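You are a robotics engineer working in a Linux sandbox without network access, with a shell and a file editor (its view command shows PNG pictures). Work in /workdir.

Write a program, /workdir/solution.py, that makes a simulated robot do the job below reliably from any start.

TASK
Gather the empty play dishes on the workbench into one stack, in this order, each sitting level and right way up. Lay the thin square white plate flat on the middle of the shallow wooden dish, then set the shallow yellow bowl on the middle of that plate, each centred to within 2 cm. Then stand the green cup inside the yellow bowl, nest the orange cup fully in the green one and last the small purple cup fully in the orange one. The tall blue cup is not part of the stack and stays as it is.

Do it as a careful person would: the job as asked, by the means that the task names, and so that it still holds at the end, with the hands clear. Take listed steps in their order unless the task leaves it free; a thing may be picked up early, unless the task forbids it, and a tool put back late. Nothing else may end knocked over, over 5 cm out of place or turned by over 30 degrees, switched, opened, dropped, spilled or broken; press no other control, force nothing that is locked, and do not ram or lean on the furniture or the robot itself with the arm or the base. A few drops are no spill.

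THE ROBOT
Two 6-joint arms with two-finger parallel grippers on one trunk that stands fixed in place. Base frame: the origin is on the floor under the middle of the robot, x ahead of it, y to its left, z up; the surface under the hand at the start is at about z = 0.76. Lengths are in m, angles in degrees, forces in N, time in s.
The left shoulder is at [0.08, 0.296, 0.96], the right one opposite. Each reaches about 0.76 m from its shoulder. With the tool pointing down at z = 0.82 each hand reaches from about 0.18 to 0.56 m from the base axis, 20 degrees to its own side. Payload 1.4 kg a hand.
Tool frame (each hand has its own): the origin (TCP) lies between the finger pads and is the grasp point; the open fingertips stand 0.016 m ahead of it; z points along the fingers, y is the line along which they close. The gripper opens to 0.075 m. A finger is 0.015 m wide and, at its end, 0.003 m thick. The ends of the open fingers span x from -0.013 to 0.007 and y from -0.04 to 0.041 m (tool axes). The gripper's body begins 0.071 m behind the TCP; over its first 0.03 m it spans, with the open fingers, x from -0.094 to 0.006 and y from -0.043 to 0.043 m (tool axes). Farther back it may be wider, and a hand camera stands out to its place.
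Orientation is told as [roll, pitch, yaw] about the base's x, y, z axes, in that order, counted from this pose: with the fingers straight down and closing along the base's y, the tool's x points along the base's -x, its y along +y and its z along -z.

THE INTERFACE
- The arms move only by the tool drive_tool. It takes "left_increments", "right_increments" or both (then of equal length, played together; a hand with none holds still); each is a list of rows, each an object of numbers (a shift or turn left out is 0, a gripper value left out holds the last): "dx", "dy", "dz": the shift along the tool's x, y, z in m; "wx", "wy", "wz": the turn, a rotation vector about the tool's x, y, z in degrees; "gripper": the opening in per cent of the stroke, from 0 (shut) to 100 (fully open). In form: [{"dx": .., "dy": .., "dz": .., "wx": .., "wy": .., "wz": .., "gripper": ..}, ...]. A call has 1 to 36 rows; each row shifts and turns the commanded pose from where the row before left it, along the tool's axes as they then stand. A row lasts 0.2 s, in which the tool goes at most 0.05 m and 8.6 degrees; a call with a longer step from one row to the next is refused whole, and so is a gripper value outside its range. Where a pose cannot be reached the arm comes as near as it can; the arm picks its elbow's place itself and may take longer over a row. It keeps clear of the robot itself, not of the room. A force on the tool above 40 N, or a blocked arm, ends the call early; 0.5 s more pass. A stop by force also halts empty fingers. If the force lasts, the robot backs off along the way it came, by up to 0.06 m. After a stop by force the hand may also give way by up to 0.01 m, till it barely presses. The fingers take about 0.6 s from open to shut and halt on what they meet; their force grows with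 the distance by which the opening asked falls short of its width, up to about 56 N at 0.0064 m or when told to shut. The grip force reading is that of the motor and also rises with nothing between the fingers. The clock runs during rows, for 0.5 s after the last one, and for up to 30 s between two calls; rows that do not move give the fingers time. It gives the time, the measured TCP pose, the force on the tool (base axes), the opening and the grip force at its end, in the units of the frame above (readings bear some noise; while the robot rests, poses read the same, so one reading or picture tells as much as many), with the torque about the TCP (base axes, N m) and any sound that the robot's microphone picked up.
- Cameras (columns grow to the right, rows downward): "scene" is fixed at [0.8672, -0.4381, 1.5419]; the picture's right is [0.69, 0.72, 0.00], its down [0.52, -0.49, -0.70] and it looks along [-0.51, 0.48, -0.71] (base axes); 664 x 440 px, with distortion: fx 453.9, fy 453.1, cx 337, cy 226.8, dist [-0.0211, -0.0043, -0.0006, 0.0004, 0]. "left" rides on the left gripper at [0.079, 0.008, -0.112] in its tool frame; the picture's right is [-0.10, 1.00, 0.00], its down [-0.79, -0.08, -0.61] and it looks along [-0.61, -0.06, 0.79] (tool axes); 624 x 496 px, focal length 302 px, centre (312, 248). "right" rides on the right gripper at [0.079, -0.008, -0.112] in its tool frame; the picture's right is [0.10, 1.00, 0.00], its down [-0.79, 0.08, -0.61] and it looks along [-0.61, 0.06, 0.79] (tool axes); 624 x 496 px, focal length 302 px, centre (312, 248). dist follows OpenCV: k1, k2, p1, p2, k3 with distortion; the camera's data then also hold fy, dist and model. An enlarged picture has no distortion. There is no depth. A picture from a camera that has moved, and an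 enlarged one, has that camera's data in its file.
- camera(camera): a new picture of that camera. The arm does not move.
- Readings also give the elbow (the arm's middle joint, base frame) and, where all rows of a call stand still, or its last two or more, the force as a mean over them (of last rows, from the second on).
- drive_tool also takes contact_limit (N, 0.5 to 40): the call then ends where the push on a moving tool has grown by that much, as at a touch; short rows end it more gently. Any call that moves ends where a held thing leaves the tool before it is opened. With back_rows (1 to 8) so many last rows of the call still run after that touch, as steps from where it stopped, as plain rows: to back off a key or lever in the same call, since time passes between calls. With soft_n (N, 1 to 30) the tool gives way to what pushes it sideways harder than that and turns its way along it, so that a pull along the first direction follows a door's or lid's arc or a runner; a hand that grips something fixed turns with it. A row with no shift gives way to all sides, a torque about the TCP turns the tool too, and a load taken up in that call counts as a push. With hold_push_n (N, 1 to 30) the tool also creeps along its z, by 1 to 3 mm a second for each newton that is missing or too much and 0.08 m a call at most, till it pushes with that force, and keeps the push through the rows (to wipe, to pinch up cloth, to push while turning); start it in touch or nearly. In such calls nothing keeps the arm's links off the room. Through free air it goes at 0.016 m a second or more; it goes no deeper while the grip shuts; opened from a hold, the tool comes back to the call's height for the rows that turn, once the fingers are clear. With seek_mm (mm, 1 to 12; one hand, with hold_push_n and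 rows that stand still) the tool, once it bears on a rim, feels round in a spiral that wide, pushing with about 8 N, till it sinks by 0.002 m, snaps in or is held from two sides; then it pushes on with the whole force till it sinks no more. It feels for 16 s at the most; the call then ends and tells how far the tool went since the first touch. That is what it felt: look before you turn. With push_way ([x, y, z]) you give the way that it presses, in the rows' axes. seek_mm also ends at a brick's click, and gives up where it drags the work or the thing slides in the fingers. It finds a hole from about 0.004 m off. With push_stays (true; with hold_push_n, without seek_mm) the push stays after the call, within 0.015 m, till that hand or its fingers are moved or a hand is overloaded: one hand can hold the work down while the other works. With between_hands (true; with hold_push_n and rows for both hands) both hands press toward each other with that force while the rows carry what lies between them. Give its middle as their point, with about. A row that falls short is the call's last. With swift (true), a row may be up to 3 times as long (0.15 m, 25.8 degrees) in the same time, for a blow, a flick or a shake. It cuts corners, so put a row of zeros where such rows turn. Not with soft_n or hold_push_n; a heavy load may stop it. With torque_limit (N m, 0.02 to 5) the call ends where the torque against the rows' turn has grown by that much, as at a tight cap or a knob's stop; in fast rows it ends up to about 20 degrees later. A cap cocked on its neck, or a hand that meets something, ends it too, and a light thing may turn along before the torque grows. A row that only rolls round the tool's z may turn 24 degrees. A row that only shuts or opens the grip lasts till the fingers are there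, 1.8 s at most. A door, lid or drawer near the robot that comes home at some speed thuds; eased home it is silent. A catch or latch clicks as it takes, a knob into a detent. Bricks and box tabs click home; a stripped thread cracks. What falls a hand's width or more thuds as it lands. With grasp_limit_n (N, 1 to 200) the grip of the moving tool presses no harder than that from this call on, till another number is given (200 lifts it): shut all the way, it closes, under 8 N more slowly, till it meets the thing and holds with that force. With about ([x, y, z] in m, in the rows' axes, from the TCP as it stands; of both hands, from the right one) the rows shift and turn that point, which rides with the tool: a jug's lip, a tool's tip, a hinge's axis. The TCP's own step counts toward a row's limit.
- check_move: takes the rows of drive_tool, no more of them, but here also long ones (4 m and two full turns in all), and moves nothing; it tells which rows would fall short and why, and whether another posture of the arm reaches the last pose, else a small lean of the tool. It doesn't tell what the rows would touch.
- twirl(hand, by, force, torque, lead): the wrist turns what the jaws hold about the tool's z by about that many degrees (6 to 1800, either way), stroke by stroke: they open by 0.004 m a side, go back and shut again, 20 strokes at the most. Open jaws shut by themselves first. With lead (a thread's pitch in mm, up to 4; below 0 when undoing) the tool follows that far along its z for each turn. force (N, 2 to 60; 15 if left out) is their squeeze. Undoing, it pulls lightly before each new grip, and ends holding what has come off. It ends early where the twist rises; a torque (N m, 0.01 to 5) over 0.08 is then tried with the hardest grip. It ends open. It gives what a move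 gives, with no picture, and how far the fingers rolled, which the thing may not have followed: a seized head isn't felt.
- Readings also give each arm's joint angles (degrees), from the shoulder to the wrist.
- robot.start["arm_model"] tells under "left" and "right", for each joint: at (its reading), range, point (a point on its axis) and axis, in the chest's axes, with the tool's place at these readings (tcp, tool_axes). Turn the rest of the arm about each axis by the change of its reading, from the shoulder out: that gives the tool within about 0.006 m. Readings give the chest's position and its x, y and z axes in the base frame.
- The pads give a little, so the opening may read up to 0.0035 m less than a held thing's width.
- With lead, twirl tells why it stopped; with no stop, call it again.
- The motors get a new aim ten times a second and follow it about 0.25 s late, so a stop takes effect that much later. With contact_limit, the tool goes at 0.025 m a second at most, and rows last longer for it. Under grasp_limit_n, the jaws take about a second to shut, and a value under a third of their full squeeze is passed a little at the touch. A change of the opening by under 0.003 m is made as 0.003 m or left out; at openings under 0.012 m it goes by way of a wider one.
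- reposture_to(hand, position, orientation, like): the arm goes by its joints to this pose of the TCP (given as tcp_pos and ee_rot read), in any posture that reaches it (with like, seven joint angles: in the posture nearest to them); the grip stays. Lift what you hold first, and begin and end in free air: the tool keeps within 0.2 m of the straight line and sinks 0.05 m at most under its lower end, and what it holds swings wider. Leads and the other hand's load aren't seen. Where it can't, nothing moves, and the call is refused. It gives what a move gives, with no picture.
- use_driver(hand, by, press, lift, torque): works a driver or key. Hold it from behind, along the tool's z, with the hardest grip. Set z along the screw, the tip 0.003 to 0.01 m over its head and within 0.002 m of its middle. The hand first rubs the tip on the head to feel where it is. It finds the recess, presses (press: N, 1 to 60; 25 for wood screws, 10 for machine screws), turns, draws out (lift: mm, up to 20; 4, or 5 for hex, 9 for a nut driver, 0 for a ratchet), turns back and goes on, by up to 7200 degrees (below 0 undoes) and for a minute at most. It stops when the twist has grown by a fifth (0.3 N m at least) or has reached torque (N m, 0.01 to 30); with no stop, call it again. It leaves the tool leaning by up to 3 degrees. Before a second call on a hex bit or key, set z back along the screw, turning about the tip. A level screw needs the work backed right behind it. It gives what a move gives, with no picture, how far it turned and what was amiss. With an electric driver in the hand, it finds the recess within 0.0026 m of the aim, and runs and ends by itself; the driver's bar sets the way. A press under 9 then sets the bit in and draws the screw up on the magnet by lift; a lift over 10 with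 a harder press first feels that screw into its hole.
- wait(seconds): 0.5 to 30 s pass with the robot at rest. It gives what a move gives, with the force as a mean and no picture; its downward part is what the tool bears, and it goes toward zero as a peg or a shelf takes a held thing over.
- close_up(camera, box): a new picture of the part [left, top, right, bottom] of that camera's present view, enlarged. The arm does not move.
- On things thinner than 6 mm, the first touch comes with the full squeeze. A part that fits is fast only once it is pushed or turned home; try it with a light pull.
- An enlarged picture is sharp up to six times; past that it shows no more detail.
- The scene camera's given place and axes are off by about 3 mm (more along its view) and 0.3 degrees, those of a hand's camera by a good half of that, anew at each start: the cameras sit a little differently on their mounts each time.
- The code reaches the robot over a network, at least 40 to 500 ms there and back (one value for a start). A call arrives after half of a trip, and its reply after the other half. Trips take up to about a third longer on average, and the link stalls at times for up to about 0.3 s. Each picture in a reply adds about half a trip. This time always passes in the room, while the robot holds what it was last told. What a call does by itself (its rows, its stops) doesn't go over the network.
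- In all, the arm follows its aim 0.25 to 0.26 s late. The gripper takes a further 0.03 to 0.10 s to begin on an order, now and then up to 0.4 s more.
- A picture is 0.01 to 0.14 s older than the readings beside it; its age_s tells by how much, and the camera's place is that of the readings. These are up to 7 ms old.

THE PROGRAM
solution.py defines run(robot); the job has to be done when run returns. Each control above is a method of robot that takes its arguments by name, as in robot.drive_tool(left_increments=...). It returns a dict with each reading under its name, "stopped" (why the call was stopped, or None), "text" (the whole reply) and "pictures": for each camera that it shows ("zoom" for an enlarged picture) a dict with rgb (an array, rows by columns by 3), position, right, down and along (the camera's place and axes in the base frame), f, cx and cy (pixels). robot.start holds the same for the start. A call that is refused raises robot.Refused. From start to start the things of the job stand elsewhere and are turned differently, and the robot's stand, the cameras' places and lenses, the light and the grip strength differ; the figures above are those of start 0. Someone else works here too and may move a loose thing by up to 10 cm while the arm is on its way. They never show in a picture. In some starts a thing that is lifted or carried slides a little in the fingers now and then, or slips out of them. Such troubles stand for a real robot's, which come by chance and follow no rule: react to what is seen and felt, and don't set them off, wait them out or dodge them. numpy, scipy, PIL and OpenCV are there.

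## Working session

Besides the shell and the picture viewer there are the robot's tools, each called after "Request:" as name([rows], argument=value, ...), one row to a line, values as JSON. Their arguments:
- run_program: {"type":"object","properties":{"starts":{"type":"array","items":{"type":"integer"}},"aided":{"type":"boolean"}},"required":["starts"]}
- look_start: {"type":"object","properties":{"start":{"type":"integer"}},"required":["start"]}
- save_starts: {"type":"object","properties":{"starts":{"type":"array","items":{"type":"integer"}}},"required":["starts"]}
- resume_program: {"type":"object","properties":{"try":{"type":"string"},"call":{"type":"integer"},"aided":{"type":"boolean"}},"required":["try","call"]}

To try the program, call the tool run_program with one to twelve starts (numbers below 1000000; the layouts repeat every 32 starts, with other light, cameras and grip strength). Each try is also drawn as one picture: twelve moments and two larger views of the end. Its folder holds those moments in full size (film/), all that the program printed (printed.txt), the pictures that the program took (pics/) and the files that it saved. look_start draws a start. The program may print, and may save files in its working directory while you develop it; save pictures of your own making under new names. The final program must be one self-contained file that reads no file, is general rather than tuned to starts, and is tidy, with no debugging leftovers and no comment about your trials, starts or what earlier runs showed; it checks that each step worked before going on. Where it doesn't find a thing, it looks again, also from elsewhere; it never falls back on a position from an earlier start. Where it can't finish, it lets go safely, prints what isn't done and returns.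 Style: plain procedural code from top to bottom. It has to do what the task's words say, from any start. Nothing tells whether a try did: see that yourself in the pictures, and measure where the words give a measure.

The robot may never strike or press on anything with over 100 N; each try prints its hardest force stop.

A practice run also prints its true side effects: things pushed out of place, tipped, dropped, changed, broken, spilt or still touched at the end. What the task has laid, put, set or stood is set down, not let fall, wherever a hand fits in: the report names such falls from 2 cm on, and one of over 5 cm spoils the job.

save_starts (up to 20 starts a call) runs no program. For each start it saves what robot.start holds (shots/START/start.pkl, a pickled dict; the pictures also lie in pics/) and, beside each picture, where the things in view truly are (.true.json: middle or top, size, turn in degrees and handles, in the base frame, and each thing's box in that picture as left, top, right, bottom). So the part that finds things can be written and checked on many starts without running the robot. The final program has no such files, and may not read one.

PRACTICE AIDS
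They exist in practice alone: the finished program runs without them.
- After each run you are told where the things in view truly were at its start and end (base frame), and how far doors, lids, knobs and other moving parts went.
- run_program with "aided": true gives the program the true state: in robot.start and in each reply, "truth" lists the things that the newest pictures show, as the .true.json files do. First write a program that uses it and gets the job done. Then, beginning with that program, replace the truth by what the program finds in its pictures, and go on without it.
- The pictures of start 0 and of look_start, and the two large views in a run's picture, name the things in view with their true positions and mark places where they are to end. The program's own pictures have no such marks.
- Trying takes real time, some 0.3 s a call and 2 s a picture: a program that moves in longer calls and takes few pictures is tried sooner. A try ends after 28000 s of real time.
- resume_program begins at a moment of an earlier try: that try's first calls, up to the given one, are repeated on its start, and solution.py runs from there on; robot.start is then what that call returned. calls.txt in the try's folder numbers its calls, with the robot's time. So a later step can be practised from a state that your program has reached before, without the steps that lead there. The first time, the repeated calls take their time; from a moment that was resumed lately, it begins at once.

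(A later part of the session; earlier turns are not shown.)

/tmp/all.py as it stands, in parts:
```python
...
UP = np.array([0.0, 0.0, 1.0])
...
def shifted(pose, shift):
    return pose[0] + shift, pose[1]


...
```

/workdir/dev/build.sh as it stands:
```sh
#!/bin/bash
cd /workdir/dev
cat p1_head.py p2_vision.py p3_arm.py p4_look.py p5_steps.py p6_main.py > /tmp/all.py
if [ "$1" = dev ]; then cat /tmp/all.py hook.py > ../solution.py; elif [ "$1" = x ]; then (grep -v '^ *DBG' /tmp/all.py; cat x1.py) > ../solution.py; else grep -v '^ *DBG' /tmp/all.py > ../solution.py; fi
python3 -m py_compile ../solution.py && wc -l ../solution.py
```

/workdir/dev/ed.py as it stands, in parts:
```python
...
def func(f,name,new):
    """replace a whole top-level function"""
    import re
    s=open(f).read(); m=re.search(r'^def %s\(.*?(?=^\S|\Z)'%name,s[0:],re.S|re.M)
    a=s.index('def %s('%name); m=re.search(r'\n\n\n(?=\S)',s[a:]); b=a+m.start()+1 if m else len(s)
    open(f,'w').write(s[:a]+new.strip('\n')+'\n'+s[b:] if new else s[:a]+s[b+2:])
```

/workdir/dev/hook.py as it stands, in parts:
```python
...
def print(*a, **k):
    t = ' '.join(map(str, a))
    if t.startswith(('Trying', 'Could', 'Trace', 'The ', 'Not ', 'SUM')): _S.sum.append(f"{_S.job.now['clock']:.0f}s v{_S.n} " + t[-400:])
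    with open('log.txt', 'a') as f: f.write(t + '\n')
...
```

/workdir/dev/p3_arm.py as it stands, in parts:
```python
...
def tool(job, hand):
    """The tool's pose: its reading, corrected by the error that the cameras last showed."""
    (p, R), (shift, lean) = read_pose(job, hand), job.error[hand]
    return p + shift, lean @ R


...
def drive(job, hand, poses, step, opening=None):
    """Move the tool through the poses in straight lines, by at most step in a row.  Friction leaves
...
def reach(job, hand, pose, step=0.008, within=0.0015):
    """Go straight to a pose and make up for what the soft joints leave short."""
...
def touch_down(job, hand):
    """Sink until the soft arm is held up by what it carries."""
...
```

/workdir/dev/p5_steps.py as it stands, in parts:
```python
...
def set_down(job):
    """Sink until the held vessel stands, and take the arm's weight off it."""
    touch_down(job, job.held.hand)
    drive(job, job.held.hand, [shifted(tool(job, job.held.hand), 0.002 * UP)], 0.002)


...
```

```bash
cd /workdir; cat dev/p4_look.py; cat dev/p6_main.py
```

```text
# ---------------------------------------------------------------- looking

def cover(view, points, margin):
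    """Mark what lies behind the hull of these points as not to be trusted."""
    if ((points - view["pos"]) @ view["axes"][2]).min() > 0.01:
        hull = cv2.convexHull(np.clip(project(view, points), -5000, 5000).astype(np.int32))
        cv2.fillConvexPoly(view["free"], hull, 0)
        cv2.polylines(view["free"], [hull], True, 0, 2 * margin)


def cover_hand(job, view, hand, margin):
    pose = tool(job, hand)
    half = job.now[hand + "_opening"] / 2
    for side in (1, -1):
        cuts = [[(x, side * (half + y), z) for x in (low, high) for y in (0, thick)] for z, low, high, thick in FINGER]
        for near, far in zip(cuts, cuts[1:]):
            cover(view, placed(pose, np.array(near + far)), margin)
    body = [(x, y, z) for x in (-0.094, 0.007) for y in (-0.05, 0.05) for z in (-0.071, -0.1)]
    cover(view, placed(pose, np.array(body)), margin)


def hand_view(job, hand):
    """A new picture of a hand's camera."""
    job.now.update(job.robot.camera(camera=hand))
    picture = job.now["pictures"][hand]
    job.gain[hand] = colour_gain(picture, job.gain[hand])
    view = make_view(picture, job.gain[hand])
    shift, lean = job.error[hand]
    p = read_pose(job, hand)[0]
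    view["pos"] = p + shift + lean @ (view["pos"] - p)
    view["axes"] = view["axes"] @ lean.T
    cover_hand(job, view, hand, 6)
    return view


def scene_view(job, around=None):
    """A new picture of the scene camera, enlarged around a place if one is given."""
    if around is None:
        job.now.update(job.robot.camera(camera="scene"))
        job.scene = view = make_view(job.now["pictures"]["scene"], job.gain["scene"])
    else:
        size = np.array(job.scene["free"].shape[::-1])
        half = size / size[1] * 0.11 * job.scene["f"] / np.linalg.norm(around - job.scene["pos"])
        middle = np.clip(project(job.scene, around), half, size - half)
        job.now.update(job.robot.close_up(camera="scene", box=np.r_[middle - half, middle + half].astype(int).tolist()))
        view = make_view(job.now["pictures"]["zoom"], job.gain["scene"])
    for hand in SHOULDERS:
        cover_hand(job, view, hand, int(0.004 * view["f"]))
        centres, radii = arm_balls(hand, *tool(job, hand), 0.0)
        for centre, radius in zip(centres[18:], radii[18:]):
            cover(view, centre + radius * ring(12) @ view["axes"], int(0.004 * view["f"]))
    return view


def occluders(job, kind):
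    others = {other: pose for other, pose in job.things.items() if other != kind}
    if job.held is not None and job.held.kind != kind:
        others[job.held.kind] = compose(tool(job, job.held.hand), job.held.pose)
    return list(others.items())


def near(p, distance):
    return p[0] - distance, p[0] + distance, p[1] - distance, p[1] + distance


def convincing(kind, agree, seen, least_seen=0.3):
    return seen > least_seen and agree > (0.45 if kind == "dish" else 0.55)


def check_hold(job, view):
    """Measure where the held vessel sits in the fingers, in which it may have slid or swung."""
    held = job.held
    hand_pose, others = tool(job, held.hand), occluders(job, held.kind)
    expected, pads = compose(hand_pose, held.pose), placed(hand_pose, 0.01 * UP)
    best = expected, 0.0, 0.0
    for swing in np.radians([0, 8, -8, 16, -16, 26, -26]):
        if best[1] < 0.85:
            swung = compose((pads, turn(swing * hand_pose[1][:, 1])), shifted(expected, -pads))
            best = max(best, fit(view, held.kind, swung, (0.004, 0.004, 5, 10), others), key=agreement)
    if held.measured:
        firm = fit(view, held.kind, expected, (0.0004, 0.0004, 0.3, 0.5), others)
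        best = firm if firm[1] > best[1] - 0.08 else best
    pose, agree, seen = best
    if not convincing(held.kind, agree, seen, 0.2):
        raise Trouble(f"the {held.kind} is not in the fingers")
    held.pose, held.measured = compose(inverse(hand_pose), pose), True


def sight(job, hand, kind, wide):
    """Look at a standing piece with the hand's camera.  How it seems shifted and tilted tells
    how far the hand is from its reading."""
    view = hand_view(job, hand)
    if job.held is not None:
        check_hold(job, view)
    known, others = job.things[kind], occluders(job, kind)
    spread = (0.012, 0.012, 3, 5) if wide else (0.001, 0.003, 0.5, 0.5) if kind == "plate" else (0.004, 0.003, 1.5, 5)
    group = [(kind, known)] + [(other, pose) for other, pose in job.things.items()
                               if other not in (kind, "dish") and np.linalg.norm((pose[0] - known[0])[:2]) < 0.03]
    fits = []
    for start in [known] + (search_across(view, group, others, 0.04, 3) if wide else []):
        move = compose(start, inverse(known))
        moved = [(other, compose(move, pose) if other in job.things else pose) for other, pose in others]
        fits.append(fit(view, kind, known, spread, moved, start))
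    pose, agree, seen = max(fits, key=agreement)
    sure = convincing(kind, agree, seen) if wide else agree > 0.45 and seen > 0.15
    if not sure or np.linalg.norm(pose[0] - known[0]) > 0.04:
        raise Trouble(f"the {kind} is not where it was")
    if kind in ROUND:
        job.things[kind] = known = known[0], levelling(pose[1][:, 2], known[1][:, 2]) @ pose[1]
    correct(job, hand, compose(known, compose(inverse(pose), tool(job, hand))))


def pick_out(job, view, kind):
    """Search a whole picture for a piece that stands level where such a piece may stand."""
    places = [(BENCH + ROUND["blue"][2], AREA)] if kind == "plate" else []
    places += [(BENCH, AREA)]
    if kind != "dish" and "dish" in job.things:
        places += [(SEATS[kind], near(job.things["dish"][0], 0.04))]
    best = 0.7 if kind == "plate" else 0.0, None
    for z, area in places:
        for start, score in search(view, kind, z, area, 6):
            if score < 0.2 or gaps(job, np.r_[start[0][:2], BENCH + 0.08][None], 0.0, job.things) < 0.02:
                continue
            close = scene_view(job, start[0] + 0.02 * UP) if view is job.scene else view
            pose, agree, seen = fit(close, kind, start, (0.01, 0.001, 0.3, 15), occluders(job, kind))
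            if convincing(kind, agree, seen, 0.4) and agree > best[0]:
                best = agree, upright(*pose[0][:2], z, yaw_of(pose[1]))
            if best[0] > 0.8:
                return best[1]
    return best[1]


def find(job, kind):
    """Search for a piece with the scene camera and then with the hands' cameras from several places."""
    job.things.pop(kind, None)
    pose = pick_out(job, job.scene, kind)
    for hand in SHOULDERS:
        for swing in (-40, -10, 25):
            if pose is None and job.held is None:
                make_room(job, hand)
                joints = np.array([swing * np.sign(SHOULDERS[hand][1]), 5, 82, 84, 0, 0])
                travel(job, hand, arm_at(hand, joints)[0], STROKE)
                pose = pick_out(job, hand_view(job, hand), kind)
    if pose is None:
        raise Trouble(f"the {kind} is not found")
    job.things[kind] = pose


# ---------------------------------------------------------------- the job

def begin(robot):
    job = SimpleNamespace(robot=robot, now=dict(robot.start), things={}, box=None, held=None, refuge=None,
                          kind="plate", active="left", tried={kind: [] for kind in ORDER})
    job.error = {hand: (np.zeros(3), np.eye(3)) for hand in SHOULDERS}
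    job.lead = {hand: np.zeros(6) for hand in SHOULDERS}
    job.gain = {name: colour_gain(picture, np.ones(3)) for name, picture in robot.start["pictures"].items()}
    return job


def still_there(job, view, kind):
    """Whether a level piece is seen about where it was; its place is brought up to date."""
    known = job.things[kind]
    starts = [known] + [start for start, _ in search(view, kind, known[0][2], near(known[0], 0.025))]
    fits = [fit(view, kind, start, (0.005, 0.0005, 0.3, 5), occluders(job, kind)) for start in starts]
    pose, agree, seen = max(fits, key=agreement)
    if convincing(kind, agree, seen):
        job.things[kind] = upright(*pose[0][:2], known[0][2], yaw_of(pose[1]))
    return convincing(kind, agree, seen)


def settled(job, view, kind, pose):
    """The pose of a cup that sits all the way down, as told by the middle of its rim alone."""
    p, R = seat_of(job, kind)
    height, axis = ROUND[kind][2], R[:, 2]
    ray = placed(pose, height * UP) - view["pos"]
    rim = view["pos"] + ray * ((p - view["pos"]) @ axis + height) / (ray @ axis)
    if np.linalg.norm(rim - p - height * axis) > 0.007:
        return pose
    if kind == "green":
        axis = unit(rim - p - SWIVEL * axis)
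    return rim - height * axis, levelling(pose[1][:, 2], axis) @ pose[1]


def measure(job, view, kind):
    """Measure how a piece sits in the stack.  Returns whether it is seen there."""
    if kind in ("plate", "bowl") and (still_there(job, view, kind) or kind != stacked(job)[-1]):
        return True
    known, others = job.things[kind], occluders(job, kind)
    seat = seat_of(job, kind) if support_of(kind) in job.things else known
    spread = (0.003, 0.008, 4, 10) if kind in NESTED else (0.004, 0.002, 4, 10) if kind == "green" else (0.01, 0.003, 6, 10)
    starts = [known] + search_across(view, [(kind, known)], others, 0.03, 1)
    pose, agree, seen = best_fit(view, kind, (seat[0], known[1]), spread, others, starts)
    if convincing(kind, agree, seen):
        job.things[kind] = settled(job, view, kind, pose) if kind in MOST_LEAN and support_of(kind) in job.things else pose
    return convincing(kind, agree, seen)


def stacked(job):
    """The pieces that lie on the dish, from the bottom up."""
    return [kind for kind in ORDER[1:] if kind in job.things and "dish" in job.things and on_dish(job, job.things[kind])]


def fault(job, kind):
    """What is wrong with a piece's place in the stack, or None."""
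    if kind not in stacked(job) or support_of(kind) not in ["dish"] + stacked(job):
        return "is not in the stack"
    p, R = compose(inverse(seat_of(job, kind)), job.things[kind])
    if p[2] > (0.011 if kind in NESTED else 0.008):
        return "does not sit all the way down"
    if np.hypot(*p[:2]) > (0.019 if kind == "plate" else 0.015):
        return "is off the middle"
    if tilt_of(R) > (3 if kind == "bowl" else 9):
        return "is not level"
    return None


def leaning(job):
    """Whether the cups sit in the bowl but lean in it."""
    stack = stacked(job)
    if "green" not in stack or any(fault(job, kind) for kind in stack if kind in MOST_LEAN):
        return False
    return tilt_of(job.things["green"][1]) > MOST_LEAN[stack[-1]]


def check_stack(job):
    """Find the dish and measure what lies on it.  A top piece that is not seen there is forgotten."""
    stack, before = stacked(job), job.things.get("dish")
    view = before and scene_view(job, before[0] + 0.03 * UP)
    if not before or not still_there(job, view, "dish"):
        load = {kind: job.things.pop(kind) for kind in stack}
        find(job, "dish")
        job.things.update(load)
        view = scene_view(job, job.things["dish"][0] + 0.03 * UP)
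    for kind in stack:
        job.things[kind] = shifted(job.things[kind], job.things["dish"][0] - before[0])
    for kind in stack:
        if not measure(job, view, kind) and kind == stack[-1]:
            del job.things[kind]
    DBG2(job)


def survey(job):
    """Take the free hands out of the way and look where everything is."""
    for hand in SHOULDERS:
        if job.held is None or job.held.hand != hand:
            park(job, hand)
    scene_view(job)
    if not job.things:
        find(job, "plate")
    if job.things.get("plate", (UP,))[0][2] == BENCH + ROUND["blue"][2]:
        job.things["blue"] = upright(*job.things["plate"][0][:2], BENCH)
    check_stack(job)
    job.box = job.box or find_box(job.scene, job.things["dish"][0])
    if job.held is None:
        for kind in ORDER[1:]:
            if kind not in stacked(job) and not (kind in job.things and still_there(job, job.scene, kind)):
                find(job, kind)


def next_piece(job):
    """The top piece of the stack if it is worth setting again, else the first that is missing, or None."""
    stack = stacked(job)
    if job.held is None and stack and stack[-1] != "plate" and fault(job, stack[-1]) and len(job.tried[stack[-1]]) < 4:
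        return stack[-1]
    return next((kind for kind in ORDER[1:] if kind not in stack), None)


def back_off(job):
    """Get the hands away from the pieces after a step went wrong."""
    if job.held is not None:
        grip(job, job.held.hand, 0.0, 0.0)
        if not holding(job, job.held.hand):
            job.held = None
    if job.refuge is not None:
        hand, pose = job.refuge
        job.refuge = None
        drive(job, hand, [pose], 0.008)
    if job.held is not None:
        travel(job, job.held.hand, shifted(job.held.taken, 0.035 * UP))


def give_up(job):
    """Empty the hands safely and take them clear."""
    for _ in range(3):
        try:
            back_off(job)
            if job.held is not None:
                set_aside(job)
            for hand in SHOULDERS:
                park(job, hand)
            return
        except Trouble as trouble:
            print(f"Could not let go: {trouble}.")


def run(robot):
    job = begin(robot)
    while len(job.tried[job.kind]) < MOST_TRIES:
        try:
            back_off(job)
            survey(job)
            kind = next_piece(job)
            if job.held is None and leaning(job) and len(job.tried["green"]) < MOST_TRIES - 1:
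                job.kind = "green"
                straighten_cups(job)
            elif kind is None:
                break
            elif job.held is not None and job.held.kind != kind:
                job.kind = kind
                set_aside(job)
            else:
                job.kind = kind
                if job.held is None:
                    take_plate(job) if kind == "plate" else take_vessel(job, kind)
                lay_plate(job) if kind == "plate" else stack_vessel(job)
        except Trouble as trouble:
            print(f"Trying again: {trouble}.")
            DBG3(job, trouble)
        job.tried[job.kind].append(tool(job, job.active)[1])
    else:
        give_up(job)
    faults = [f"the {kind} {fault(job, kind)}" for kind in ORDER[1:] if fault(job, kind)]
    faults += [f"the cups lean by {tilt_of(job.things['green'][1]):.0f} degrees"] if leaning(job) else []
    print("Not done: " + "; ".join(faults) + "." if faults else "The stack is complete.")
```

```bash
cd /workdir; cat dev/p2_vision.py; cat dev/hook.py; cat dev/t25.py; cat dev/lq.sh dev/st.sh
```

```text
# ---------------------------------------------------------------- pictures

def colour_gain(picture, otherwise):
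    """Gains of the colour channels that give the bench's wood its usual colour."""
    image = cv2.blur(picture["rgb"].astype(np.float32) / 255, (5, 5))
    wood = (abs(cv2.cvtColor(image, cv2.COLOR_RGB2HSV) - [31, 0.54, 0.58]) < [8, 0.16, 0.33]).all(2)
    if wood.mean() < 0.08:
        return otherwise
    return WOOD / np.median(image[wood] / image[wood][:, :1], 0)


def make_view(picture, gain):
    """A picture as a colour-balanced pinhole view."""
    rgb, f = picture["rgb"], picture["f"]
    if "dist" in picture:
        lens = np.array([[f, 0, picture["cx"]], [0, picture.get("fy", f), picture["cy"]], [0, 0, 1]])
        ideal = np.array([[f, 0, picture["cx"]], [0, f, picture["cy"]], [0, 0, 1]])
        rgb = cv2.undistort(rgb, lens, np.array(picture["dist"], float), None, ideal)
    image = cv2.GaussianBlur((rgb * gain / 255).astype(np.float32), (0, 0), 0.8)
    axes = np.array([picture["right"], picture["down"], picture["along"]], float)
    return {"pos": np.array(picture["position"], float), "axes": Rotation.from_matrix(axes).as_matrix(),
            "f": f, "centre": np.array([picture["cx"], picture["cy"]]) - 0.5, "image": image,
            "hsv": cv2.cvtColor(image, cv2.COLOR_RGB2HSV), "free": np.ones(image.shape[:2], np.float32)}


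def project(view, points):
    local = (points - view["pos"]) @ view["axes"].T
    return view["centre"] + view["f"] * local[..., :2] / np.maximum(local[..., 2:], 0.01)


def sample(image, pixels):
    """Interpolated image values at an array of pixels; zero outside the picture."""
    grid = pixels.reshape(-1, pixels.shape[-2], 2).astype(np.float32)
    values = cv2.remap(image, grid[..., 0], grid[..., 1], cv2.INTER_LINEAR)
    return values.reshape(pixels.shape[:-1] + image.shape[2:])


def colour_mask(view, kind):
    hue, saturation, value = cv2.split(view["hsv"])
    if kind == "plate":
        pale = saturation < np.clip(0.7 - 0.55 * value, 0.33, 0.44)
        mask = pale & (value > 0.2) & ((saturation < 0.15) | (hue < 90))
    else:
        low, high, least = HUES[kind]
        off = abs((hue - (low + high) / 2 + 180) % 360 - 180)
        mask = (off < (high - low) / 2) & (saturation > least) & (value > 0.03)
    return mask.astype(np.float32)


def face_mask(view, pose):
    """What has the very colour that the middle of the plate's face shows."""
    spots = placed(pose, np.vstack([0.01 * ring(8), 0.02 * ring(16)]))
    colour = np.median(sample(view["image"], project(view, spots[None]))[0], 0)
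    return (abs(view["image"] - colour).max(2) < 0.1 * colour.max()).astype(np.float32)


def hidden(view, points, others):
    """Which points lie behind one of the other pieces, given as (kind, pose), or deep in the
    bowl, whose glow changes their colour."""
    result = np.zeros(len(points), bool)
    for kind, (p, R) in others:
        start, ray = (points - p) @ R, (view["pos"] - points) @ R
        if kind == "plate":
            t = (PLATE_THICK / 2 - start[:, 2]) / (ray[:, 2] + 1e-9)
            hit = start + t[:, None] * ray
            result |= (t > 0.005) & (t < 1) & (abs(hit[:, :2]).max(1) < PLATE_HALF + 0.003)
        elif kind in ROUND:
            rim, foot, height = ROUND[kind]
            flare = (rim - foot) / height
            radius = foot + 0.0005 + flare * start[:, 2]
            a = (ray[:, :2] ** 2).sum(1) - (flare * ray[:, 2]) ** 2 + 1e-12
            b = (start[:, :2] * ray[:, :2]).sum(1) - radius * flare * ray[:, 2]
            square = b * b - a * ((start[:, :2] ** 2).sum(1) - radius ** 2)
            for sign in (1, -1):
                t = (-b + sign * np.sqrt(np.maximum(square, 0))) / a
                z = start[:, 2] + t * ray[:, 2]
                result |= (square > 0) & (t > 0) & (t < 1) & (z > -0.001) & (z < height + 0.001)
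            floor = start - start[:, 2:] / (ray[:, 2:] + 1e-9) * ray
            result |= (start[:, 2] < -0.003) & (ray[:, 2] > 0) & (np.hypot(*floor[:, :2].T) < foot)
            if kind == "bowl":
                result |= (abs(start[:, 2] - 0.016) < 0.014) & (np.hypot(*start[:, :2].T) < radius + 0.003)
    return result


def outline(view, kind, pose, others, top_only=False):
    """Visible sample points on a piece's edges, with their outward directions in the picture,
    the width in pixels of the bright rim band (zero on the silhouette) and their weights."""
    local = corners(kind)
    n = len(local) // 2
    points = placed(pose, local[:n] if top_only else local)
    hull = cv2.convexHull(project(view, points).astype(np.float32), returnPoints=False)[:, 0]
    pairs = [] if kind == "dish" else list(zip(hull, np.roll(hull, -1)))
    edges = [(points[a], points[b], 0.0, 1.0 if kind == "plate" or max(a, b) < n else 0.4) for a, b in pairs]
    if kind != "plate" and (view["pos"] - points[0]) @ pose[1][:, 2] > 0.01:
        band = 0.0035 if kind == "dish" else WALL
        middle = points if kind == "dish" else placed(pose, local - WALL / 2 * np.vstack([ring(n), ring(n)]))
        edges += [(middle[a], middle[(a + 1) % n], band, 1.0) for a in range(n)
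                  if (a, (a + 1) % n) not in pairs and ((a + 1) % n, a) not in pairs]
    rows = []
    for a, b, band, weight in edges:
        along = np.diff(project(view, np.array([a, b])), axis=0)[0]
        count = int(np.clip(np.linalg.norm(along) / 4, 1, 60))
        normal = unit(np.array([along[1], -along[0]]))
        across = band * unit(np.cross(b - a, pose[1][:, 2]))
        width = abs((project(view, a + across) - project(view, a)) @ normal)
        for t in (np.arange(count) + 0.5) / count:
            rows.append([*(a + t * (b - a)), *normal, max(width, 1.5) if band else 0, weight, weight / (1 + count / 10)])
    rows = np.array(rows)
    seen = sample(view["free"], project(view, rows[None, :, :3]))[0] > 0.99
    rows = rows[seen & ~hidden(view, rows[:, :3], others)]
    return rows[:, :3], rows[:, 3:5], rows[:, 5], rows[:, 6:].T, len(rows) / len(seen)


def find_edges(view, mask, pixels, normals, widths, reach, by_colour):
    """How far along its normal each sample's edge lies, and whether one was found."""
    steps = np.arange(-reach, reach + 0.01, 0.5)

    def profile(image, shift):
        offsets = steps[None, :] + np.reshape(shift, (-1, 1))
        return sample(image, pixels[:, None] + offsets[..., None] * normals[:, None])

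    image = view["image"]
    inside = sum(profile(mask, -k) for k in (1.5, 3, 4.5)) / 3
    outside = sum(profile(mask, k) for k in (1.5, 3, 4.5)) / 3
    if by_colour:
        score = inside - outside - 0.3
    else:
        before, after = profile(image, -0.9), profile(image, 0.9)
        change = np.linalg.norm(after - before, axis=2) / (np.linalg.norm(after + before, axis=2) + 0.1)
        belongs = np.maximum(inside, profile(mask, -8))
        score = 4 * np.sqrt(change) * (belongs > 0.3) * (1 - 0.5 * outside) - 0.4
    light = np.log(image.sum(2) + 0.08)
    side = widths / 2 + 1.2
    crest = (profile(light, -widths / 5) + profile(light, widths / 5)) / 2
    falls = np.array([crest - profile(light, -side), crest - profile(light, side)])
    ridge = np.sqrt(np.maximum(falls, 0)).sum(0) * (profile(mask, 0) + inside + outside > 0.5) - 0.22
    score = np.where(widths[:, None] > 0, ridge, score)
    score = cv2.GaussianBlur(score, (5, 1), 1.0, borderType=cv2.BORDER_REPLICATE)
    best = np.argmax(score * (1 - 0.4 * (steps / reach) ** 2), 1)
    rows, at = np.arange(len(pixels)), np.clip(best, 1, len(steps) - 2)
    left, peak, right = score[rows, at - 1], score[rows, at], score[rows, at + 1]
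    shift = np.clip((right - left) / np.maximum(2 * (2 * peak - left - right), 1e-6), -1, 1)
    return steps[at] + 0.5 * shift, (peak > 0) & (best == at)


def refine(view, mask, kind, pose, prior, spread, others, stages, top_only=False):
    """Fit a pose to the picture's edges.  spread holds the six deviations (base axes) expected
    from the prior pose.  Returns the pose, the share of edge points that agree and the share seen."""
    p, R = pose
    agree = seen = 0.0
    for reach, by_colour in stages:
        points, normals, widths, (weights, trust), seen = outline(view, kind, (p, R), others, top_only)
        if len(points) < 10:
            return (p, R), 0.0, seen
        offsets, found = find_edges(view, mask, project(view, points), normals, widths, reach, by_colour)
        local = (points - view["pos"]) @ view["axes"].T
        depth = local[:, 2:]
        slope = (np.c_[normals, -(normals * local[:, :2]).sum(1) / depth[:, 0]] * view["f"] / depth) @ view["axes"]
        jacobian = np.c_[slope, np.cross(points - p, slope), widths == 0]
        drift = np.r_[p - prior[0], rotvec_of(R @ prior[1].T), 0]
        step = np.zeros(7)
        for scale in (1, 0.5, 0.3, 0.25, 0.25):
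            w = found * trust / (1 + ((offsets - jacobian @ step) / max(0.6, scale * reach)) ** 2)
            normal = jacobian.T @ (jacobian * w[:, None]) + np.diag(spread ** -2.0)
            step = np.linalg.solve(normal, jacobian.T @ (w * offsets) - drift / spread ** 2)
        p, R = p + step[:3], turn(step[3:6]) @ R
        misfit = (offsets - jacobian @ step) / max(1.2, 0.0007 * view["f"] / depth.mean())
        agree = np.average(found / (1 + misfit ** 4), weights=weights)
    return (p, R), agree, seen


def agreement(result):
    return result[1]


def fit(view, kind, prior, spread, others=(), start=None):
    """The pose of a piece near the prior (or near start), with the two shares of refine."""
    shift, rise, lean, spin = spread
    spread = np.array([shift, shift, rise, *np.radians([lean, lean, spin]), 0.4])
    start, mask = start or prior, colour_mask(view, kind)
    size = view["f"] / np.linalg.norm(start[0] - view["pos"])
    reach = float(np.clip(round(0.007 * size), 4, 22))
    coarse = [(reach, True), (reach, True), (max(4, reach // 2), True), (max(4, reach // 3), True)]
    fine = [(max(3, reach // 3), False), (3, False), (3, False), (2.5, False)]
    pose = refine(view, mask, kind, start, prior, spread, others, coarse)[0]
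    results = []
    for phase in np.arange(3) * 2 * np.pi / 3 / SIDES[kind] if kind in ROUND else [0.0]:
        spun = turn(phase * UP)
        results.append(refine(view, mask, kind, (pose[0], pose[1] @ spun), (prior[0], prior[1] @ spun),
                              spread, others, fine))
    from_above = unit(view["pos"] - pose[0]) @ pose[1][:, 2] > 0.35
    if kind == "plate" and from_above and rise < 0.005:
        results.append(refine(view, mask, kind, pose, prior, spread, others, fine, top_only=True))
    elif kind == "plate" and from_above:
        face = mask * face_mask(view, pose)
        pose = refine(view, face, kind, start, prior, spread, others, coarse, top_only=True)[0]
        results.append(refine(view, face, kind, pose, prior, spread, others, fine))
    return max(results, key=agreement)


def best_fit(view, kind, prior, spread, others, starts):
    return max((fit(view, kind, prior, spread, others, start) for start in [prior] + starts), key=agreement)


def best_of(scores, poses, count, apart=0.03):
    """The best few poses that lie well apart."""
    picks = []
    places = np.array([pose[0] for pose in poses])
    scores = np.array(scores, float)
    while len(picks) < count and scores.max() > 0:
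        i = scores.argmax()
        picks.append((poses[i], scores[i]))
        scores[np.linalg.norm(places - places[i], axis=1) < apart] = 0
    return picks


def search_colour(view, kind, z, area, rotations, count):
    """Places at height z within area (x, x, y, y) where a piece's silhouette matches its colour."""
    mask = colour_mask(view, kind) * view["free"]
    local = corners(kind)
    x, y = np.meshgrid(np.arange(area[0], area[1], 0.004), np.arange(area[2], area[3], 0.004))
    grid = np.stack([x, y, z + 0 * x], -1)
    filled = sample(cv2.blur(mask, (9, 9)), project(view, grid + rotations[0] @ local.mean(0)))
    grid = grid[filled > 0.15][:30000]
    if not len(grid):
        return []
    scores = []
    for R in rotations:
        pixels = project(view, grid[:, None] + local @ R.T)
        centre = pixels.mean(1, keepdims=True)
        if kind == "plate":
            rim = np.concatenate([pixels[:, :4] * t + np.roll(pixels[:, :4], 1, 1) * (1 - t)
                                  for t in (0, 0.25, 0.5, 0.75)], 1)
        else:
            rim = np.take_along_axis(pixels, np.argmax(pixels @ ring(14)[:, :2].T, 1)[..., None], 1)
        rings = ((0.4, 0.3), (0.7, 0.35), (0.88, 0.35), (1.15, -0.5), (1.35, -0.5))
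        scores.append(sum(w * sample(mask, centre + k * (rim - centre)).mean(1) for k, w in rings))
    poses = [(p, rotations[i]) for p, i in zip(grid, np.argmax(scores, 0))]
    return best_of(np.max(scores, 0), poses, count)


def search_across(view, group, others, reach, count):
    """Poses for the first of a group of pieces, (kind, pose), that shift the group's outlines onto
    their colours: as if the pieces had been shifted, and as if the camera had been turned."""
    p, R = group[0][1]
    distance = np.linalg.norm(p - view["pos"])
    ray = (p - view["pos"]) / distance
    across = unit(np.cross(ray, view["axes"][1]))
    a, b = np.meshgrid(*[np.arange(-reach, reach, 0.002)] * 2)
    shifts = a.reshape(-1, 1) * across + b.reshape(-1, 1) * np.cross(ray, across)
    turns = turn(np.cross(ray, shifts) / distance)
    scores = np.zeros(len(shifts))
    for kind, pose in group:
        points, normals, widths, _, _ = outline(view, kind, pose, [other for other in others if other[0] != kind])
        if (widths == 0).any():
            mask = cv2.blur(colour_mask(view, kind), (3, 3))
            pixels = project(view, view["pos"] + np.einsum("kij,nj->kni", turns, points[widths == 0] - view["pos"]))
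            step = 0.003 * view["f"] / distance * normals[widths == 0]
            contrast = (sample(mask, pixels - step) - sample(mask, pixels + step)) * sample(view["free"], pixels)
            scores += contrast.sum(1) / (len(points) + 30)
    picks = best_of(scores, list(zip(p + shifts, turns @ R)), count, 0.008)
    return [pose for pose, _ in picks] + [(pose[0], R) for pose, _ in picks[:1]]


def search_dish(view, area, count):
    """Places on the bench where four bright ridges on wood form the dish's square."""
    cell = 0.002
    x, y = np.meshgrid(np.arange(area[0] - 0.1, area[1] + 0.1, cell), np.arange(area[2] - 0.1, area[3] + 0.1, cell))
    pixels = project(view, np.stack([x, y, BENCH + DISH_HEIGHT + 0 * x], -1))
    light = np.log(sample(cv2.GaussianBlur(view["image"].sum(2), (0, 0), 0.5), pixels) + 0.08)
    light = cv2.GaussianBlur(light, (0, 0), 0.8)
    wood = cv2.erode(sample(colour_mask(view, "dish") * view["free"], pixels), np.ones((3, 3)))
    xx, xy, yy = (cv2.Sobel(light, cv2.CV_32F, i, 2 - i) / 4 for i in (2, 1, 0))
    yaws = np.radians(np.arange(0, 90, 3))
    scores = []
    for yaw in yaws:
        sides = []
        for k in range(4):
            c, s = np.cos(yaw + k * np.pi / 2), np.sin(yaw + k * np.pi / 2)
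            ridge = np.clip(-(c * c * xx + 2 * c * s * xy + s * s * yy) / 0.025, -0.2, 1) * wood
            total = np.zeros_like(ridge)
            for t in np.linspace(-0.045, 0.045, 12):
                dx, dy = round((DISH_RIM * c - t * s) / cell), round((DISH_RIM * s + t * c) / cell)
                total += np.roll(ridge, (-dy, -dx), (0, 1))
            sides.append(total / 12)
        scores.append(np.sort(sides, 0)[:3].mean(0))
    score, yaw = np.max(scores, 0), yaws[np.argmax(scores, 0)]
    keep = (score > 0.1) & (score == cv2.dilate(score, np.ones((5, 5))))
    keep &= (x > area[0]) & (x < area[1]) & (y > area[2]) & (y < area[3])
    poses = [upright(a, b, BENCH, c) for a, b, c in zip(x[keep], y[keep], yaw[keep])]
    return best_of(score[keep], poses, count) if poses else []


def search(view, kind, z, area, count=1):
    """Candidate poses, with scores, of a piece that stands level at height z."""
    if kind == "dish":
        return search_dish(view, area, count)
    yaws = np.radians(np.arange(0, 90, 10)) if kind == "plate" else [0.0]
    return search_colour(view, kind, z, area, [turn(yaw * UP) for yaw in yaws], count)


def find_box(view, near):
    """The teal box next to a place, as a block (pose, half sizes), or None."""
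    mask = cv2.morphologyEx(colour_mask(view, "box") * (1 - colour_mask(view, "green")),
                            cv2.MORPH_CLOSE, np.ones((7, 7)))
    x, y = np.meshgrid(near[0] + np.arange(-0.32, 0.32, 0.01), near[1] + np.arange(-0.32, 0.32, 0.01))
    top = sample(mask, project(view, np.stack([x, y, BENCH + BOX_HEIGHT + 0 * x], -1))) > 0.5
    count, labels = cv2.connectedComponents(cv2.morphologyEx(top.astype(np.uint8), cv2.MORPH_OPEN, np.ones((5, 5))))
    parts = [np.stack([x[labels == i], y[labels == i]], 1) for i in range(1, count)]
    if not parts:
        return None
    part = max(parts, key=lambda part: len(part) / np.linalg.norm(part.mean(0) - near[:2]) ** 2)
    middle, size, angle = cv2.minAreaRect(part.astype(np.float32))
    return upright(*middle, BENCH, np.radians(angle)), np.r_[np.array(size) / 2 + 0.015, BOX_HEIGHT]


# ---------------------------------------------------------------- DEV HOOK
import pickle as _pk, os as _os, sys as _sys, traceback as _tb
np.set_printoptions(precision=1, suppress=True, linewidth=200)
_N = {'art tile':'plate','coin dish':'dish','bubble trough':'bowl','big nesting cup':'green','middle nesting cup':'orange','small nesting cup':'purple','plastic cup':'blue'}
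_S = SimpleNamespace(job=None, n=0, log=[], calls=0, T={}, sum=[])
_print = print
def print(*a, **k):
    t = ' '.join(map(str, a))
    if t.startswith(('Trying', 'Could', 'Trace', 'The ', 'Not ', 'SUM')): _S.sum.append(f"{_S.job.now['clock']:.0f}s v{_S.n} " + t[-400:])
    with open('log.txt', 'a') as f: f.write(t + '\n')
_drive = drive
def drive(job, hand, poses, step, opening=None):
    _S.goal = poses[-1]
    _drive(job, hand, poses, step, opening)
_fit, _begin, _send, _run, _correct, _make_view = fit, begin, send, run, correct, make_view
def begin(robot):
    _S.job = _begin(robot); return _S.job
def make_view(picture, gain):
    v = _make_view(picture, gain); _S.n += 1; v['n'] = _S.n; v['gain'] = gain
    for t in _S.job.now.get('truth', []):
        if t['name'] in _N: _S.T[_N[t['name']]] = t
    cv2.imwrite(f'v{_S.n:03d}.jpg', picture['rgb'][..., ::-1], [cv2.IMWRITE_JPEG_QUALITY, 97])
    v['pic'] = {k: x for k, x in picture.items() if k != 'rgb'}
    return v
def fit(view, kind, prior, spread, others=(), start=None):
    r = _fit(view, kind, prior, spread, others, start)
    (p, R), a, s = r
    f = _sys._getframe(1)
    while f.f_code.co_name in ('<genexpr>', '<listcomp>', 'best_fit'): f = f.f_back
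    by = f.f_code.co_name
    line = f"  v{view['n']:03d} {by[:10]:10s} {kind:6s} a {a:.2f} s {s:.2f} dp {(p - prior[0]) * 1000} dr {np.degrees(rotvec_of(R @ prior[1].T))}"
    if kind in _S.T:
        t = _S.T[kind]; c = p + R[:, 2] * corners(kind)[:, 2].max() / 2
        line += f" | true {np.array(t['centre']) * 1000} tilt {t['tilt']} err {(c - t['centre']) * 1000}"
    print(line)
    _S.log.append(dict(n=view['n'], kind=kind, prior=prior, spread=spread, others=list(others), start=start, result=r, pic=view['pic'], gain=view['gain'],
                       pos=view['pos'], axes=view['axes'], free=np.packbits(view['free'] > 0.5), T=dict(_S.T), by=by))
    return r
def correct(job, hand, pose):
    _correct(job, hand, pose); print(f"     error {hand} {job.error[hand][0] * 1000} {np.degrees(rotvec_of(job.error[hand][1]))}")
def send(job, hand, rows, **options):
    try: _send(job, hand, rows, **options)
    finally:
        n = job.now; f = _sys._getframe(1); name = "send"
        while f.f_code.co_name in ('drive', 'reach', 'travel', 'grip', 'touch_down', 'release', 'let_go'): name = f.f_code.co_name; f = f.f_back
        print(f"{n['clock']:6.1f} {f.f_code.co_name}:{name} {hand[0]} rows {len(rows)} at {tool(job, hand)[0] * 1000} miss {(tool(job, hand)[0] - _S.goal[0]) * 1000} F {np.array(n[hand + '_contact_force'])} open {n[hand + '_opening'] * 1000:.1f} gf {n[hand + '_gripper_force']} q {np.round(joints_for(hand, *read_pose(job, hand))).astype(int)}",
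              n['text'][:200].replace('\n', ' ') if n['stopped'] or 'reach' in n['text'] else '')
def run(robot):
    try: _run(robot)
    except Exception: print(_tb.format_exc())
    _print(*_S.sum, sep='\n')
    _pk.dump(_S.log, open('fits.pkl', 'wb'))
def DBG2(job):
    line = []
    for k in stacked(job):
        if support_of(k) not in job.things: continue
        p, R = compose(inverse(seat_of(job, k)), job.things[k]); t = _S.T.get(k)
        d = f"{np.hypot(*(np.array(t['centre']) - _S.T[support_of(k)]['centre'])[:2]) * 1000:.0f}" if t else ''
        line.append(f"{k[:2]} {np.hypot(*p[:2]) * 1000:.0f}/{d}mm {tilt_of(job.things[k][1]):.1f}/{t['tilt'] if t else ''}d" + (f" z{p[2]*1000:.0f}" if k in NESTED else ''))
    if line: print('SEAT', ' | '.join(line))
def DBG3(job, trouble):
    if 'stopped' in str(trouble):
        job.now.update(job.robot.wait(seconds=1)); scene_view(job); hand_view(job, job.active)
import sys,pickle,glob
exec(open('/workdir/dev/show.py').read().split("if __name__")[0])
np.set_printoptions(precision=1,suppress=True,linewidth=200)
best=lambda L:max(L,key=lambda x:x['result'][1])
for run in sorted(sum((glob.glob(f'/workdir/runs/{a}*') for a in sys.argv[1:]),[])):
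    log=pickle.load(open(run+'/fits.pkl','rb'))
    G=[e['n'] for e in log if e['by']=='check_hold' and e['kind']=='green'][0]
    ns=sorted({e['n'] for e in log if e['by']=='check_hold' and e['kind']=='bowl' and e['n']<G}&{e['n'] for e in log if e['by']=='sight' and e['kind']=='plate'})[-3:]
    s=run[-11:]
    for n in ns:
        b=best([e for e in log if e['n']==n and e['kind']=='bowl']); p=best([e for e in log if e['n']==n and e['kind']=='plate'])
        est=placed(b['result'][0],0.0205*UP)-placed(p['result'][0],0.002*UP); tr=np.array(b['T']['bowl']['centre'])-b['T']['plate']['centre']
        s+=f" v{n} a{b['result'][1]:.2f}/{p['result'][1]:.2f} s{p['result'][2]:.2f} err {(est-tr)*1000}"
    e=[e for e in log if e['n']>n+1][0]; fin=np.array(e['T']['bowl']['centre'])-e['T']['plate']['centre']
    w=unit((b['pos']-b['result'][0][0])*[1,1,0])
    print(s,'| true',tr[:2]*1000,'final',fin[:2]*1000,'cam',w[:2])
#!/bin/bash
/workdir/dev/lg.sh "$@" | awk '{k=$1 $2 $3; if (k!=p || $1 !~ /^v/) print; p=k}'
#!/bin/bash
# st.sh run-number : short summary of each start
for d in /workdir/runs/$1_*; do echo "== $(basename $d) $(grep -o '^ *[0-9]*\.[0-9] ' $d/log.txt | tail -1)s green: $(grep -h '^SEAT.*gr ' $d/log.txt | awk -F'|' '{split($3,a," "); printf "%s%s ", (NF==3?"g":NF==4?"o":"p"), a[3]}')"; grep -h '^SEAT' $d/log.txt | tail -1 | cut -c6-; done
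```

```bash
cd /workdir/dev; python3 t25.py 039 2>&1 | cut -c1-330; grep -n 'set_down' ../runs/039_start22/log.txt | head; grep -B14 -A10 -m1 'set_down' ../runs/039_start22/log.txt | cut -c1-230
```

```text
039_start22 v22 a0.89/0.99 s0.77 err [ 0.7 -0.   1. ] v23 a0.90/0.96 s0.66 err [-2.  -0.5  1. ] v24 a0.87/0.97 s0.64 err [-1.  -0.4  1.3] | true [1. 1.] final [ 9. -4.] cam [-1.   0.1]
039_start24 v22 a0.85/0.99 s0.47 err [2.1 4.3 3.7] v23 a0.91/0.92 s0.46 err [0.9 3.5 3. ] v24 a0.91/0.96 s0.46 err [1.  3.3 2.8] | true [-2. -6.] final [ 3. -9.] cam [-0.1  1. ]
039_start33 v27 a0.89/0.98 s0.42 err [-2.9  4.8  3. ] v28 a0.82/0.81 s0.52 err [-0.8  5.2  3.2] v29 a0.81/0.99 s0.56 err [-0.5  3.4 -0.4] | true [ 2. -5.] final [ 8. -8.] cam [-0.4  0.9]
039_start35 v22 a0.90/0.97 s0.64 err [-3.2  5.1 -3.6] v23 a0.90/0.95 s0.60 err [-0.2  1.3  0.3] v24 a0.92/0.97 s0.64 err [-0.3  1.4 -0.1] | true [-1. -3.] final [ 7. -4.] cam [-0.9  0.4]
039_start36 v22 a0.77/1.00 s1.00 err [-1.9  4.5  0.6] v23 a0.80/0.75 s0.34 err [-1.2  5.7  0.3] v24 a0.77/0.85 s0.39 err [-1.3  5.5  0.7] | true [ 1. -4.] final [ 2. -7.] cam [-0.5  0.9]
039_start45 v42 a0.87/0.99 s0.51 err [-1.7 -2.2  3.4] v43 a0.89/0.99 s0.53 err [-1.9  0.4  1.6] v44 a0.89/0.95 s0.48 err [-1.6  0.5  0.2] | true [3. 0.] final [9. 1.] cam [-0.9  0.3]
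039_start46 v22 a0.87/1.00 s0.57 err [ 2.2  1.5 -2.3] v23 a0.75/0.99 s0.53 err [ 1.3 -0.9 -6.1] v24 a0.77/1.00 s0.48 err [ 0.5  1.1 -4.1] | true [-1. -1.] final [-1. -4.] cam [-0.5  0.9]
039_start61 v32 a0.93/0.99 s1.00 err [-2.6  4.4 -1.9] v33 a0.92/0.94 s0.35 err [-2.9  5.4  0.6] v34 a0.91/0.91 s0.35 err [-2.9  4.9  0.5] | true [ 3. -4.] final [-2.  0.] cam [-0.7  0.7]
121: 143.3 set_down:touch_down l rows 5 at [523.4  30.  814.4] miss [0.  0.  1.7] F [-0.7  0.4  1.1] open 3.0 gf 50.3 q [-27  48  78  27   5 -66] 
122: 145.2 set_down:touch_down l rows 5 at [525.4  29.  808.8] miss [ 2.  -1.   3.4] F [ 1.  -0.9  2.6] open 3.0 gf 50.2 q [-27  49  78  25   5 -66] 
123: 147.2 set_down:touch_down l rows 5 at [529.7  27.  807.4] miss [ 4.3 -2.   7.6] F [-0.4 -1.1  3.7] open 3.0 gf 49.9 q [-27  49  79  23   5 -66] 
124: 148.8 set_down:drive l rows 3 at [530.2  26.7 808.4] miss [ 0.5 -0.3 -1. ] F [-1.4 -0.1 -1.8] open 3.0 gf 50.0 q [-27  49  79  23   5 -66] 
     error left [-12.7   1.   -3.4] [ 4.  -2.1 -3.4]
 133.7 stack_vessel:travel l rows 6 at [524.   29.7 831. ] miss [ 0.5 -0.2 -2.7] F [-2.9  0.9  0. ] open 3.0 gf 50.1 q [-27  48  74  32   5 -66] 
  v023 check_hold bowl   a 0.90 s 0.79 dp [ 0.1 -0.3  0.1] dr [ 0.2 -0.1  0.7] | true [564. -11. 811.] tilt 2 err [-11.3  -0.2  -0.2]
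  v023 check_hold bowl   a 0.89 s 0.82 dp [ 0.  -0.3  0.1] dr [ 0.1 -0.1  0. ] | true [564. -11. 811.] tilt 2 err [-11.4  -0.1  -0.2]
  v023 sight      plate  a 0.96 s 0.66 dp [-0.6  0.9 -1.2] dr [-0.1 -0.1  0.2] | true [561. -10. 766.] tilt 0 err [-9.3  0.4 -1.2]
     error left [-11.8   0.1  -2.1] [ 4.1 -2.  -3.6]
 136.2 stack_vessel:reach l rows 2 at [523.6  31.2 827.2] miss [ 0.1  1.  -0.3] F [ 7.4 -5.4 -1.8] open 3.0 gf 50.0 q [-27  47  76  30   5 -66] 
  v024 check_hold bowl   a 0.87 s 0.82 dp [-0.2  0.1 -0.3] dr [0.1 0.1 0.3] | true [562.  -9. 804.] tilt 2 err [-9.7 -0.4  2.8]
  v024 check_hold bowl   a 0.87 s 0.82 dp [-0.2  0.1 -0.3] dr [0. 0. 0.] | true [562.  -9. 804.] tilt 2 err [-9.7 -0.4  2.8]
  v024 sight      plate  a 0.97 s 0.64 dp [0.  0.5 1.5] dr [-0.1 -0.   0.1] | true [561. -10. 766.] tilt 0 err [-8.7 -0.1  1.5]
     error left [-11.7  -0.4  -3.5] [ 4.2 -2.  -3.7]
 138.6 stack_vessel:reach l rows 2 at [522.2  31.2 820.7] miss [-1.5  1.  -1. ] F [ 1.4 -1.4 -0.3] open 3.0 gf 49.8 q [-27  48  77  29   5 -66] 
 139.9 stack_vessel:reach l rows 2 at [525.4  28.9 824.3] miss [ 1.7 -1.3  2.6] F [-4.6  2.1 -0.1] open 3.0 gf 50.5 q [-27  48  76  29   5 -67] 
 141.3 stack_vessel:reach l rows 2 at [523.4  30.  821.7] miss [-0.3 -0.2 -0. ] F [ 0.7 -1.2  1.2] open 3.0 gf 49.5 q [-27  48  77  29   5 -66] 
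 143.3 set_down:touch_down l rows 5 at [523.4  30.  814.4] miss [0.  0.  1.7] F [-0.7  0.4  1.1] open 3.0 gf 50.3 q [-27  48  78  27   5 -66] 
 145.2 set_down:touch_down l rows 5 at [525.4  29.  808.8] miss [ 2.  -1.   3.4] F [ 1.  -0.9  2.6] open 3.0 gf 50.2 q [-27  49  78  25   5 -66] 
 147.2 set_down:touch_down l rows 5 at [529.7  27.  807.4] miss [ 4.3 -2.   7.6] F [-0.4 -1.1  3.7] open 3.0 gf 49.9 q [-27  49  79  23   5 -66] 
 148.8 set_down:drive l rows 3 at [530.2  26.7 808.4] miss [ 0.5 -0.3 -1. ] F [-1.4 -0.1 -1.8] open 3.0 gf 50.0 q [-27  49  79  23   5 -66] 
 150.3 stack_vessel:let_go l rows 2 at [530.2  26.3 808.7] miss [ 0.5 -0.7 -0.7] F [ 2.8 -2.  -1.4] open 30.0 gf 0.1 q [-27  49  79  23   5 -66] 
 152.5 stack_vessel:let_go l rows 6 at [528.6  27.8 843.3] miss [-1.6  1.5 -5.4] F [-0.9  0.7 -2.4] open 30.0 gf 0.1 q [-27  46  75  30   5 -66] 
 160.6 park:travel l rows 36 at [ 370.5  488.8 1037.8] miss [ 84.2 -37.5 -31. ] F [3.  0.6 0.3] open 30.0 gf 0.1 q [ 32  13  77  68   1 -16] 
 163.3 park:travel l rows 9 at [ 283.7  524.6 1072.4] miss [-2.6 -1.7  3.6] F [2.4 1.9 2.5] open 30.0 gf 0.1 q [44  5 77 76  0 -5] 
  v026 still_ther dish   a 0.96 s 0.81 dp [0.2 0.2 0.2] dr [-0.4  0.3 -0. ] | true [567. -17. 766.] tilt 0 err [-9.1 -0.7 -0.3]
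  v026 still_ther dish   a 0.95 s 0.81 dp [-0.8  1.2  0.2] dr [-0.4  0.3  1.3] | true [567. -17. 766.] tilt 0 err [-9.1 -0.7 -0.3]
  v026 still_ther plate  a 0.51 s 0.44 dp [-1.2 -1.2  0. ] dr [0. 0. 0.] | true [561. -10. 766.] tilt 0 err [-9.7 -1.5  0. ]
```

```bash
cd /workdir/dev; cat ed.py; python3 - <<'E'
exec(open('ed.py').read())
func('p5_steps.py','set_down','''def set_down(job):
    """Feel for the height at which the held vessel stands.  The soft wrist slips aside as it bears,
    so the hand rises again and comes down lightly to that height."""
    hand = job.held.hand
    p, R = tool(job, hand)
    touch_down(job, hand)
    standing = np.r_[p[:2], tool(job, hand)[0][2]], R
    drive(job, hand, [shifted(standing, 0.009 * UP)], 0.004)
    reach(job, hand, shifted(standing, 0.006 * UP), 0.003, within=0.002)
    drive(job, hand, [standing], 0.003)
''')
E
grep -n -A12 'def set_down' p5_steps.py; ./build.sh dev
```

```text
def sub(f,a,b,n=1):
    s=open(f).read(); assert s.count(a)>=1,(f,a); open(f,'w').write(s.replace(a,b,n))
def func(f,name,new):
    """replace a whole top-level function"""
    import re
    s=open(f).read(); m=re.search(r'^def %s\(.*?(?=^\S|\Z)'%name,s[0:],re.S|re.M)
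    a=s.index('def %s('%name); m=re.search(r'\n\n\n(?=\S)',s[a:]); b=a+m.start()+1 if m else len(s)
    open(f,'w').write(s[:a]+new.strip('\n')+'\n'+s[b:] if new else s[:a]+s[b+2:])
319:def set_down(job):
320-    """Feel for the height at which the held vessel stands.  The soft wrist slips aside as it bears,
321-    so the hand rises again and comes down lightly to that height."""
322-    hand = job.held.hand
323-    p, R = tool(job, hand)
324-    touch_down(job, hand)
325-    standing = np.r_[p[:2], tool(job, hand)[0][2]], R
326-    drive(job, hand, [shifted(standing, 0.009 * UP)], 0.004)
327-    reach(job, hand, shifted(standing, 0.006 * UP), 0.003, within=0.002)
328-    drive(job, hand, [standing], 0.003)
329-
330-
331-def ease_into_bowl(job, seat, facing):
1503 ../solution.py
```

```bash
cd /workdir/dev; awk 'length>120{print FILENAME":"FNR": "length}' p?_*.py; python3 -m pyflakes --version 2>/dev/null; python3 - <<'E'
import re,ast
src=''.join(open(f'/workdir/dev/{f}').read() for f in ['p1_head.py','p2_vision.py','p3_arm.py','p4_look.py','p5_steps.py','p6_main.py'])
t=ast.parse(src)
names=[]
for n in t.body:
    if isinstance(n,ast.FunctionDef): names.append(n.name)
    elif isinstance(n,ast.Assign):
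        for x in ast.walk(n.targets[0]):
            if isinstance(x,ast.Name): names.append(x.id)
for n in names:
    c=len(re.findall(r'\b%s\b'%n,src))
    if c<2: print('unused',n)
E
```

```text
p2_vision.py:107: 121
p5_steps.py:218: 121
p5_steps.py:243: 124
p5_steps.py:295: 125
p6_main.py:44: 124
p6_main.py:48: 123
p6_main.py:54: 121
```

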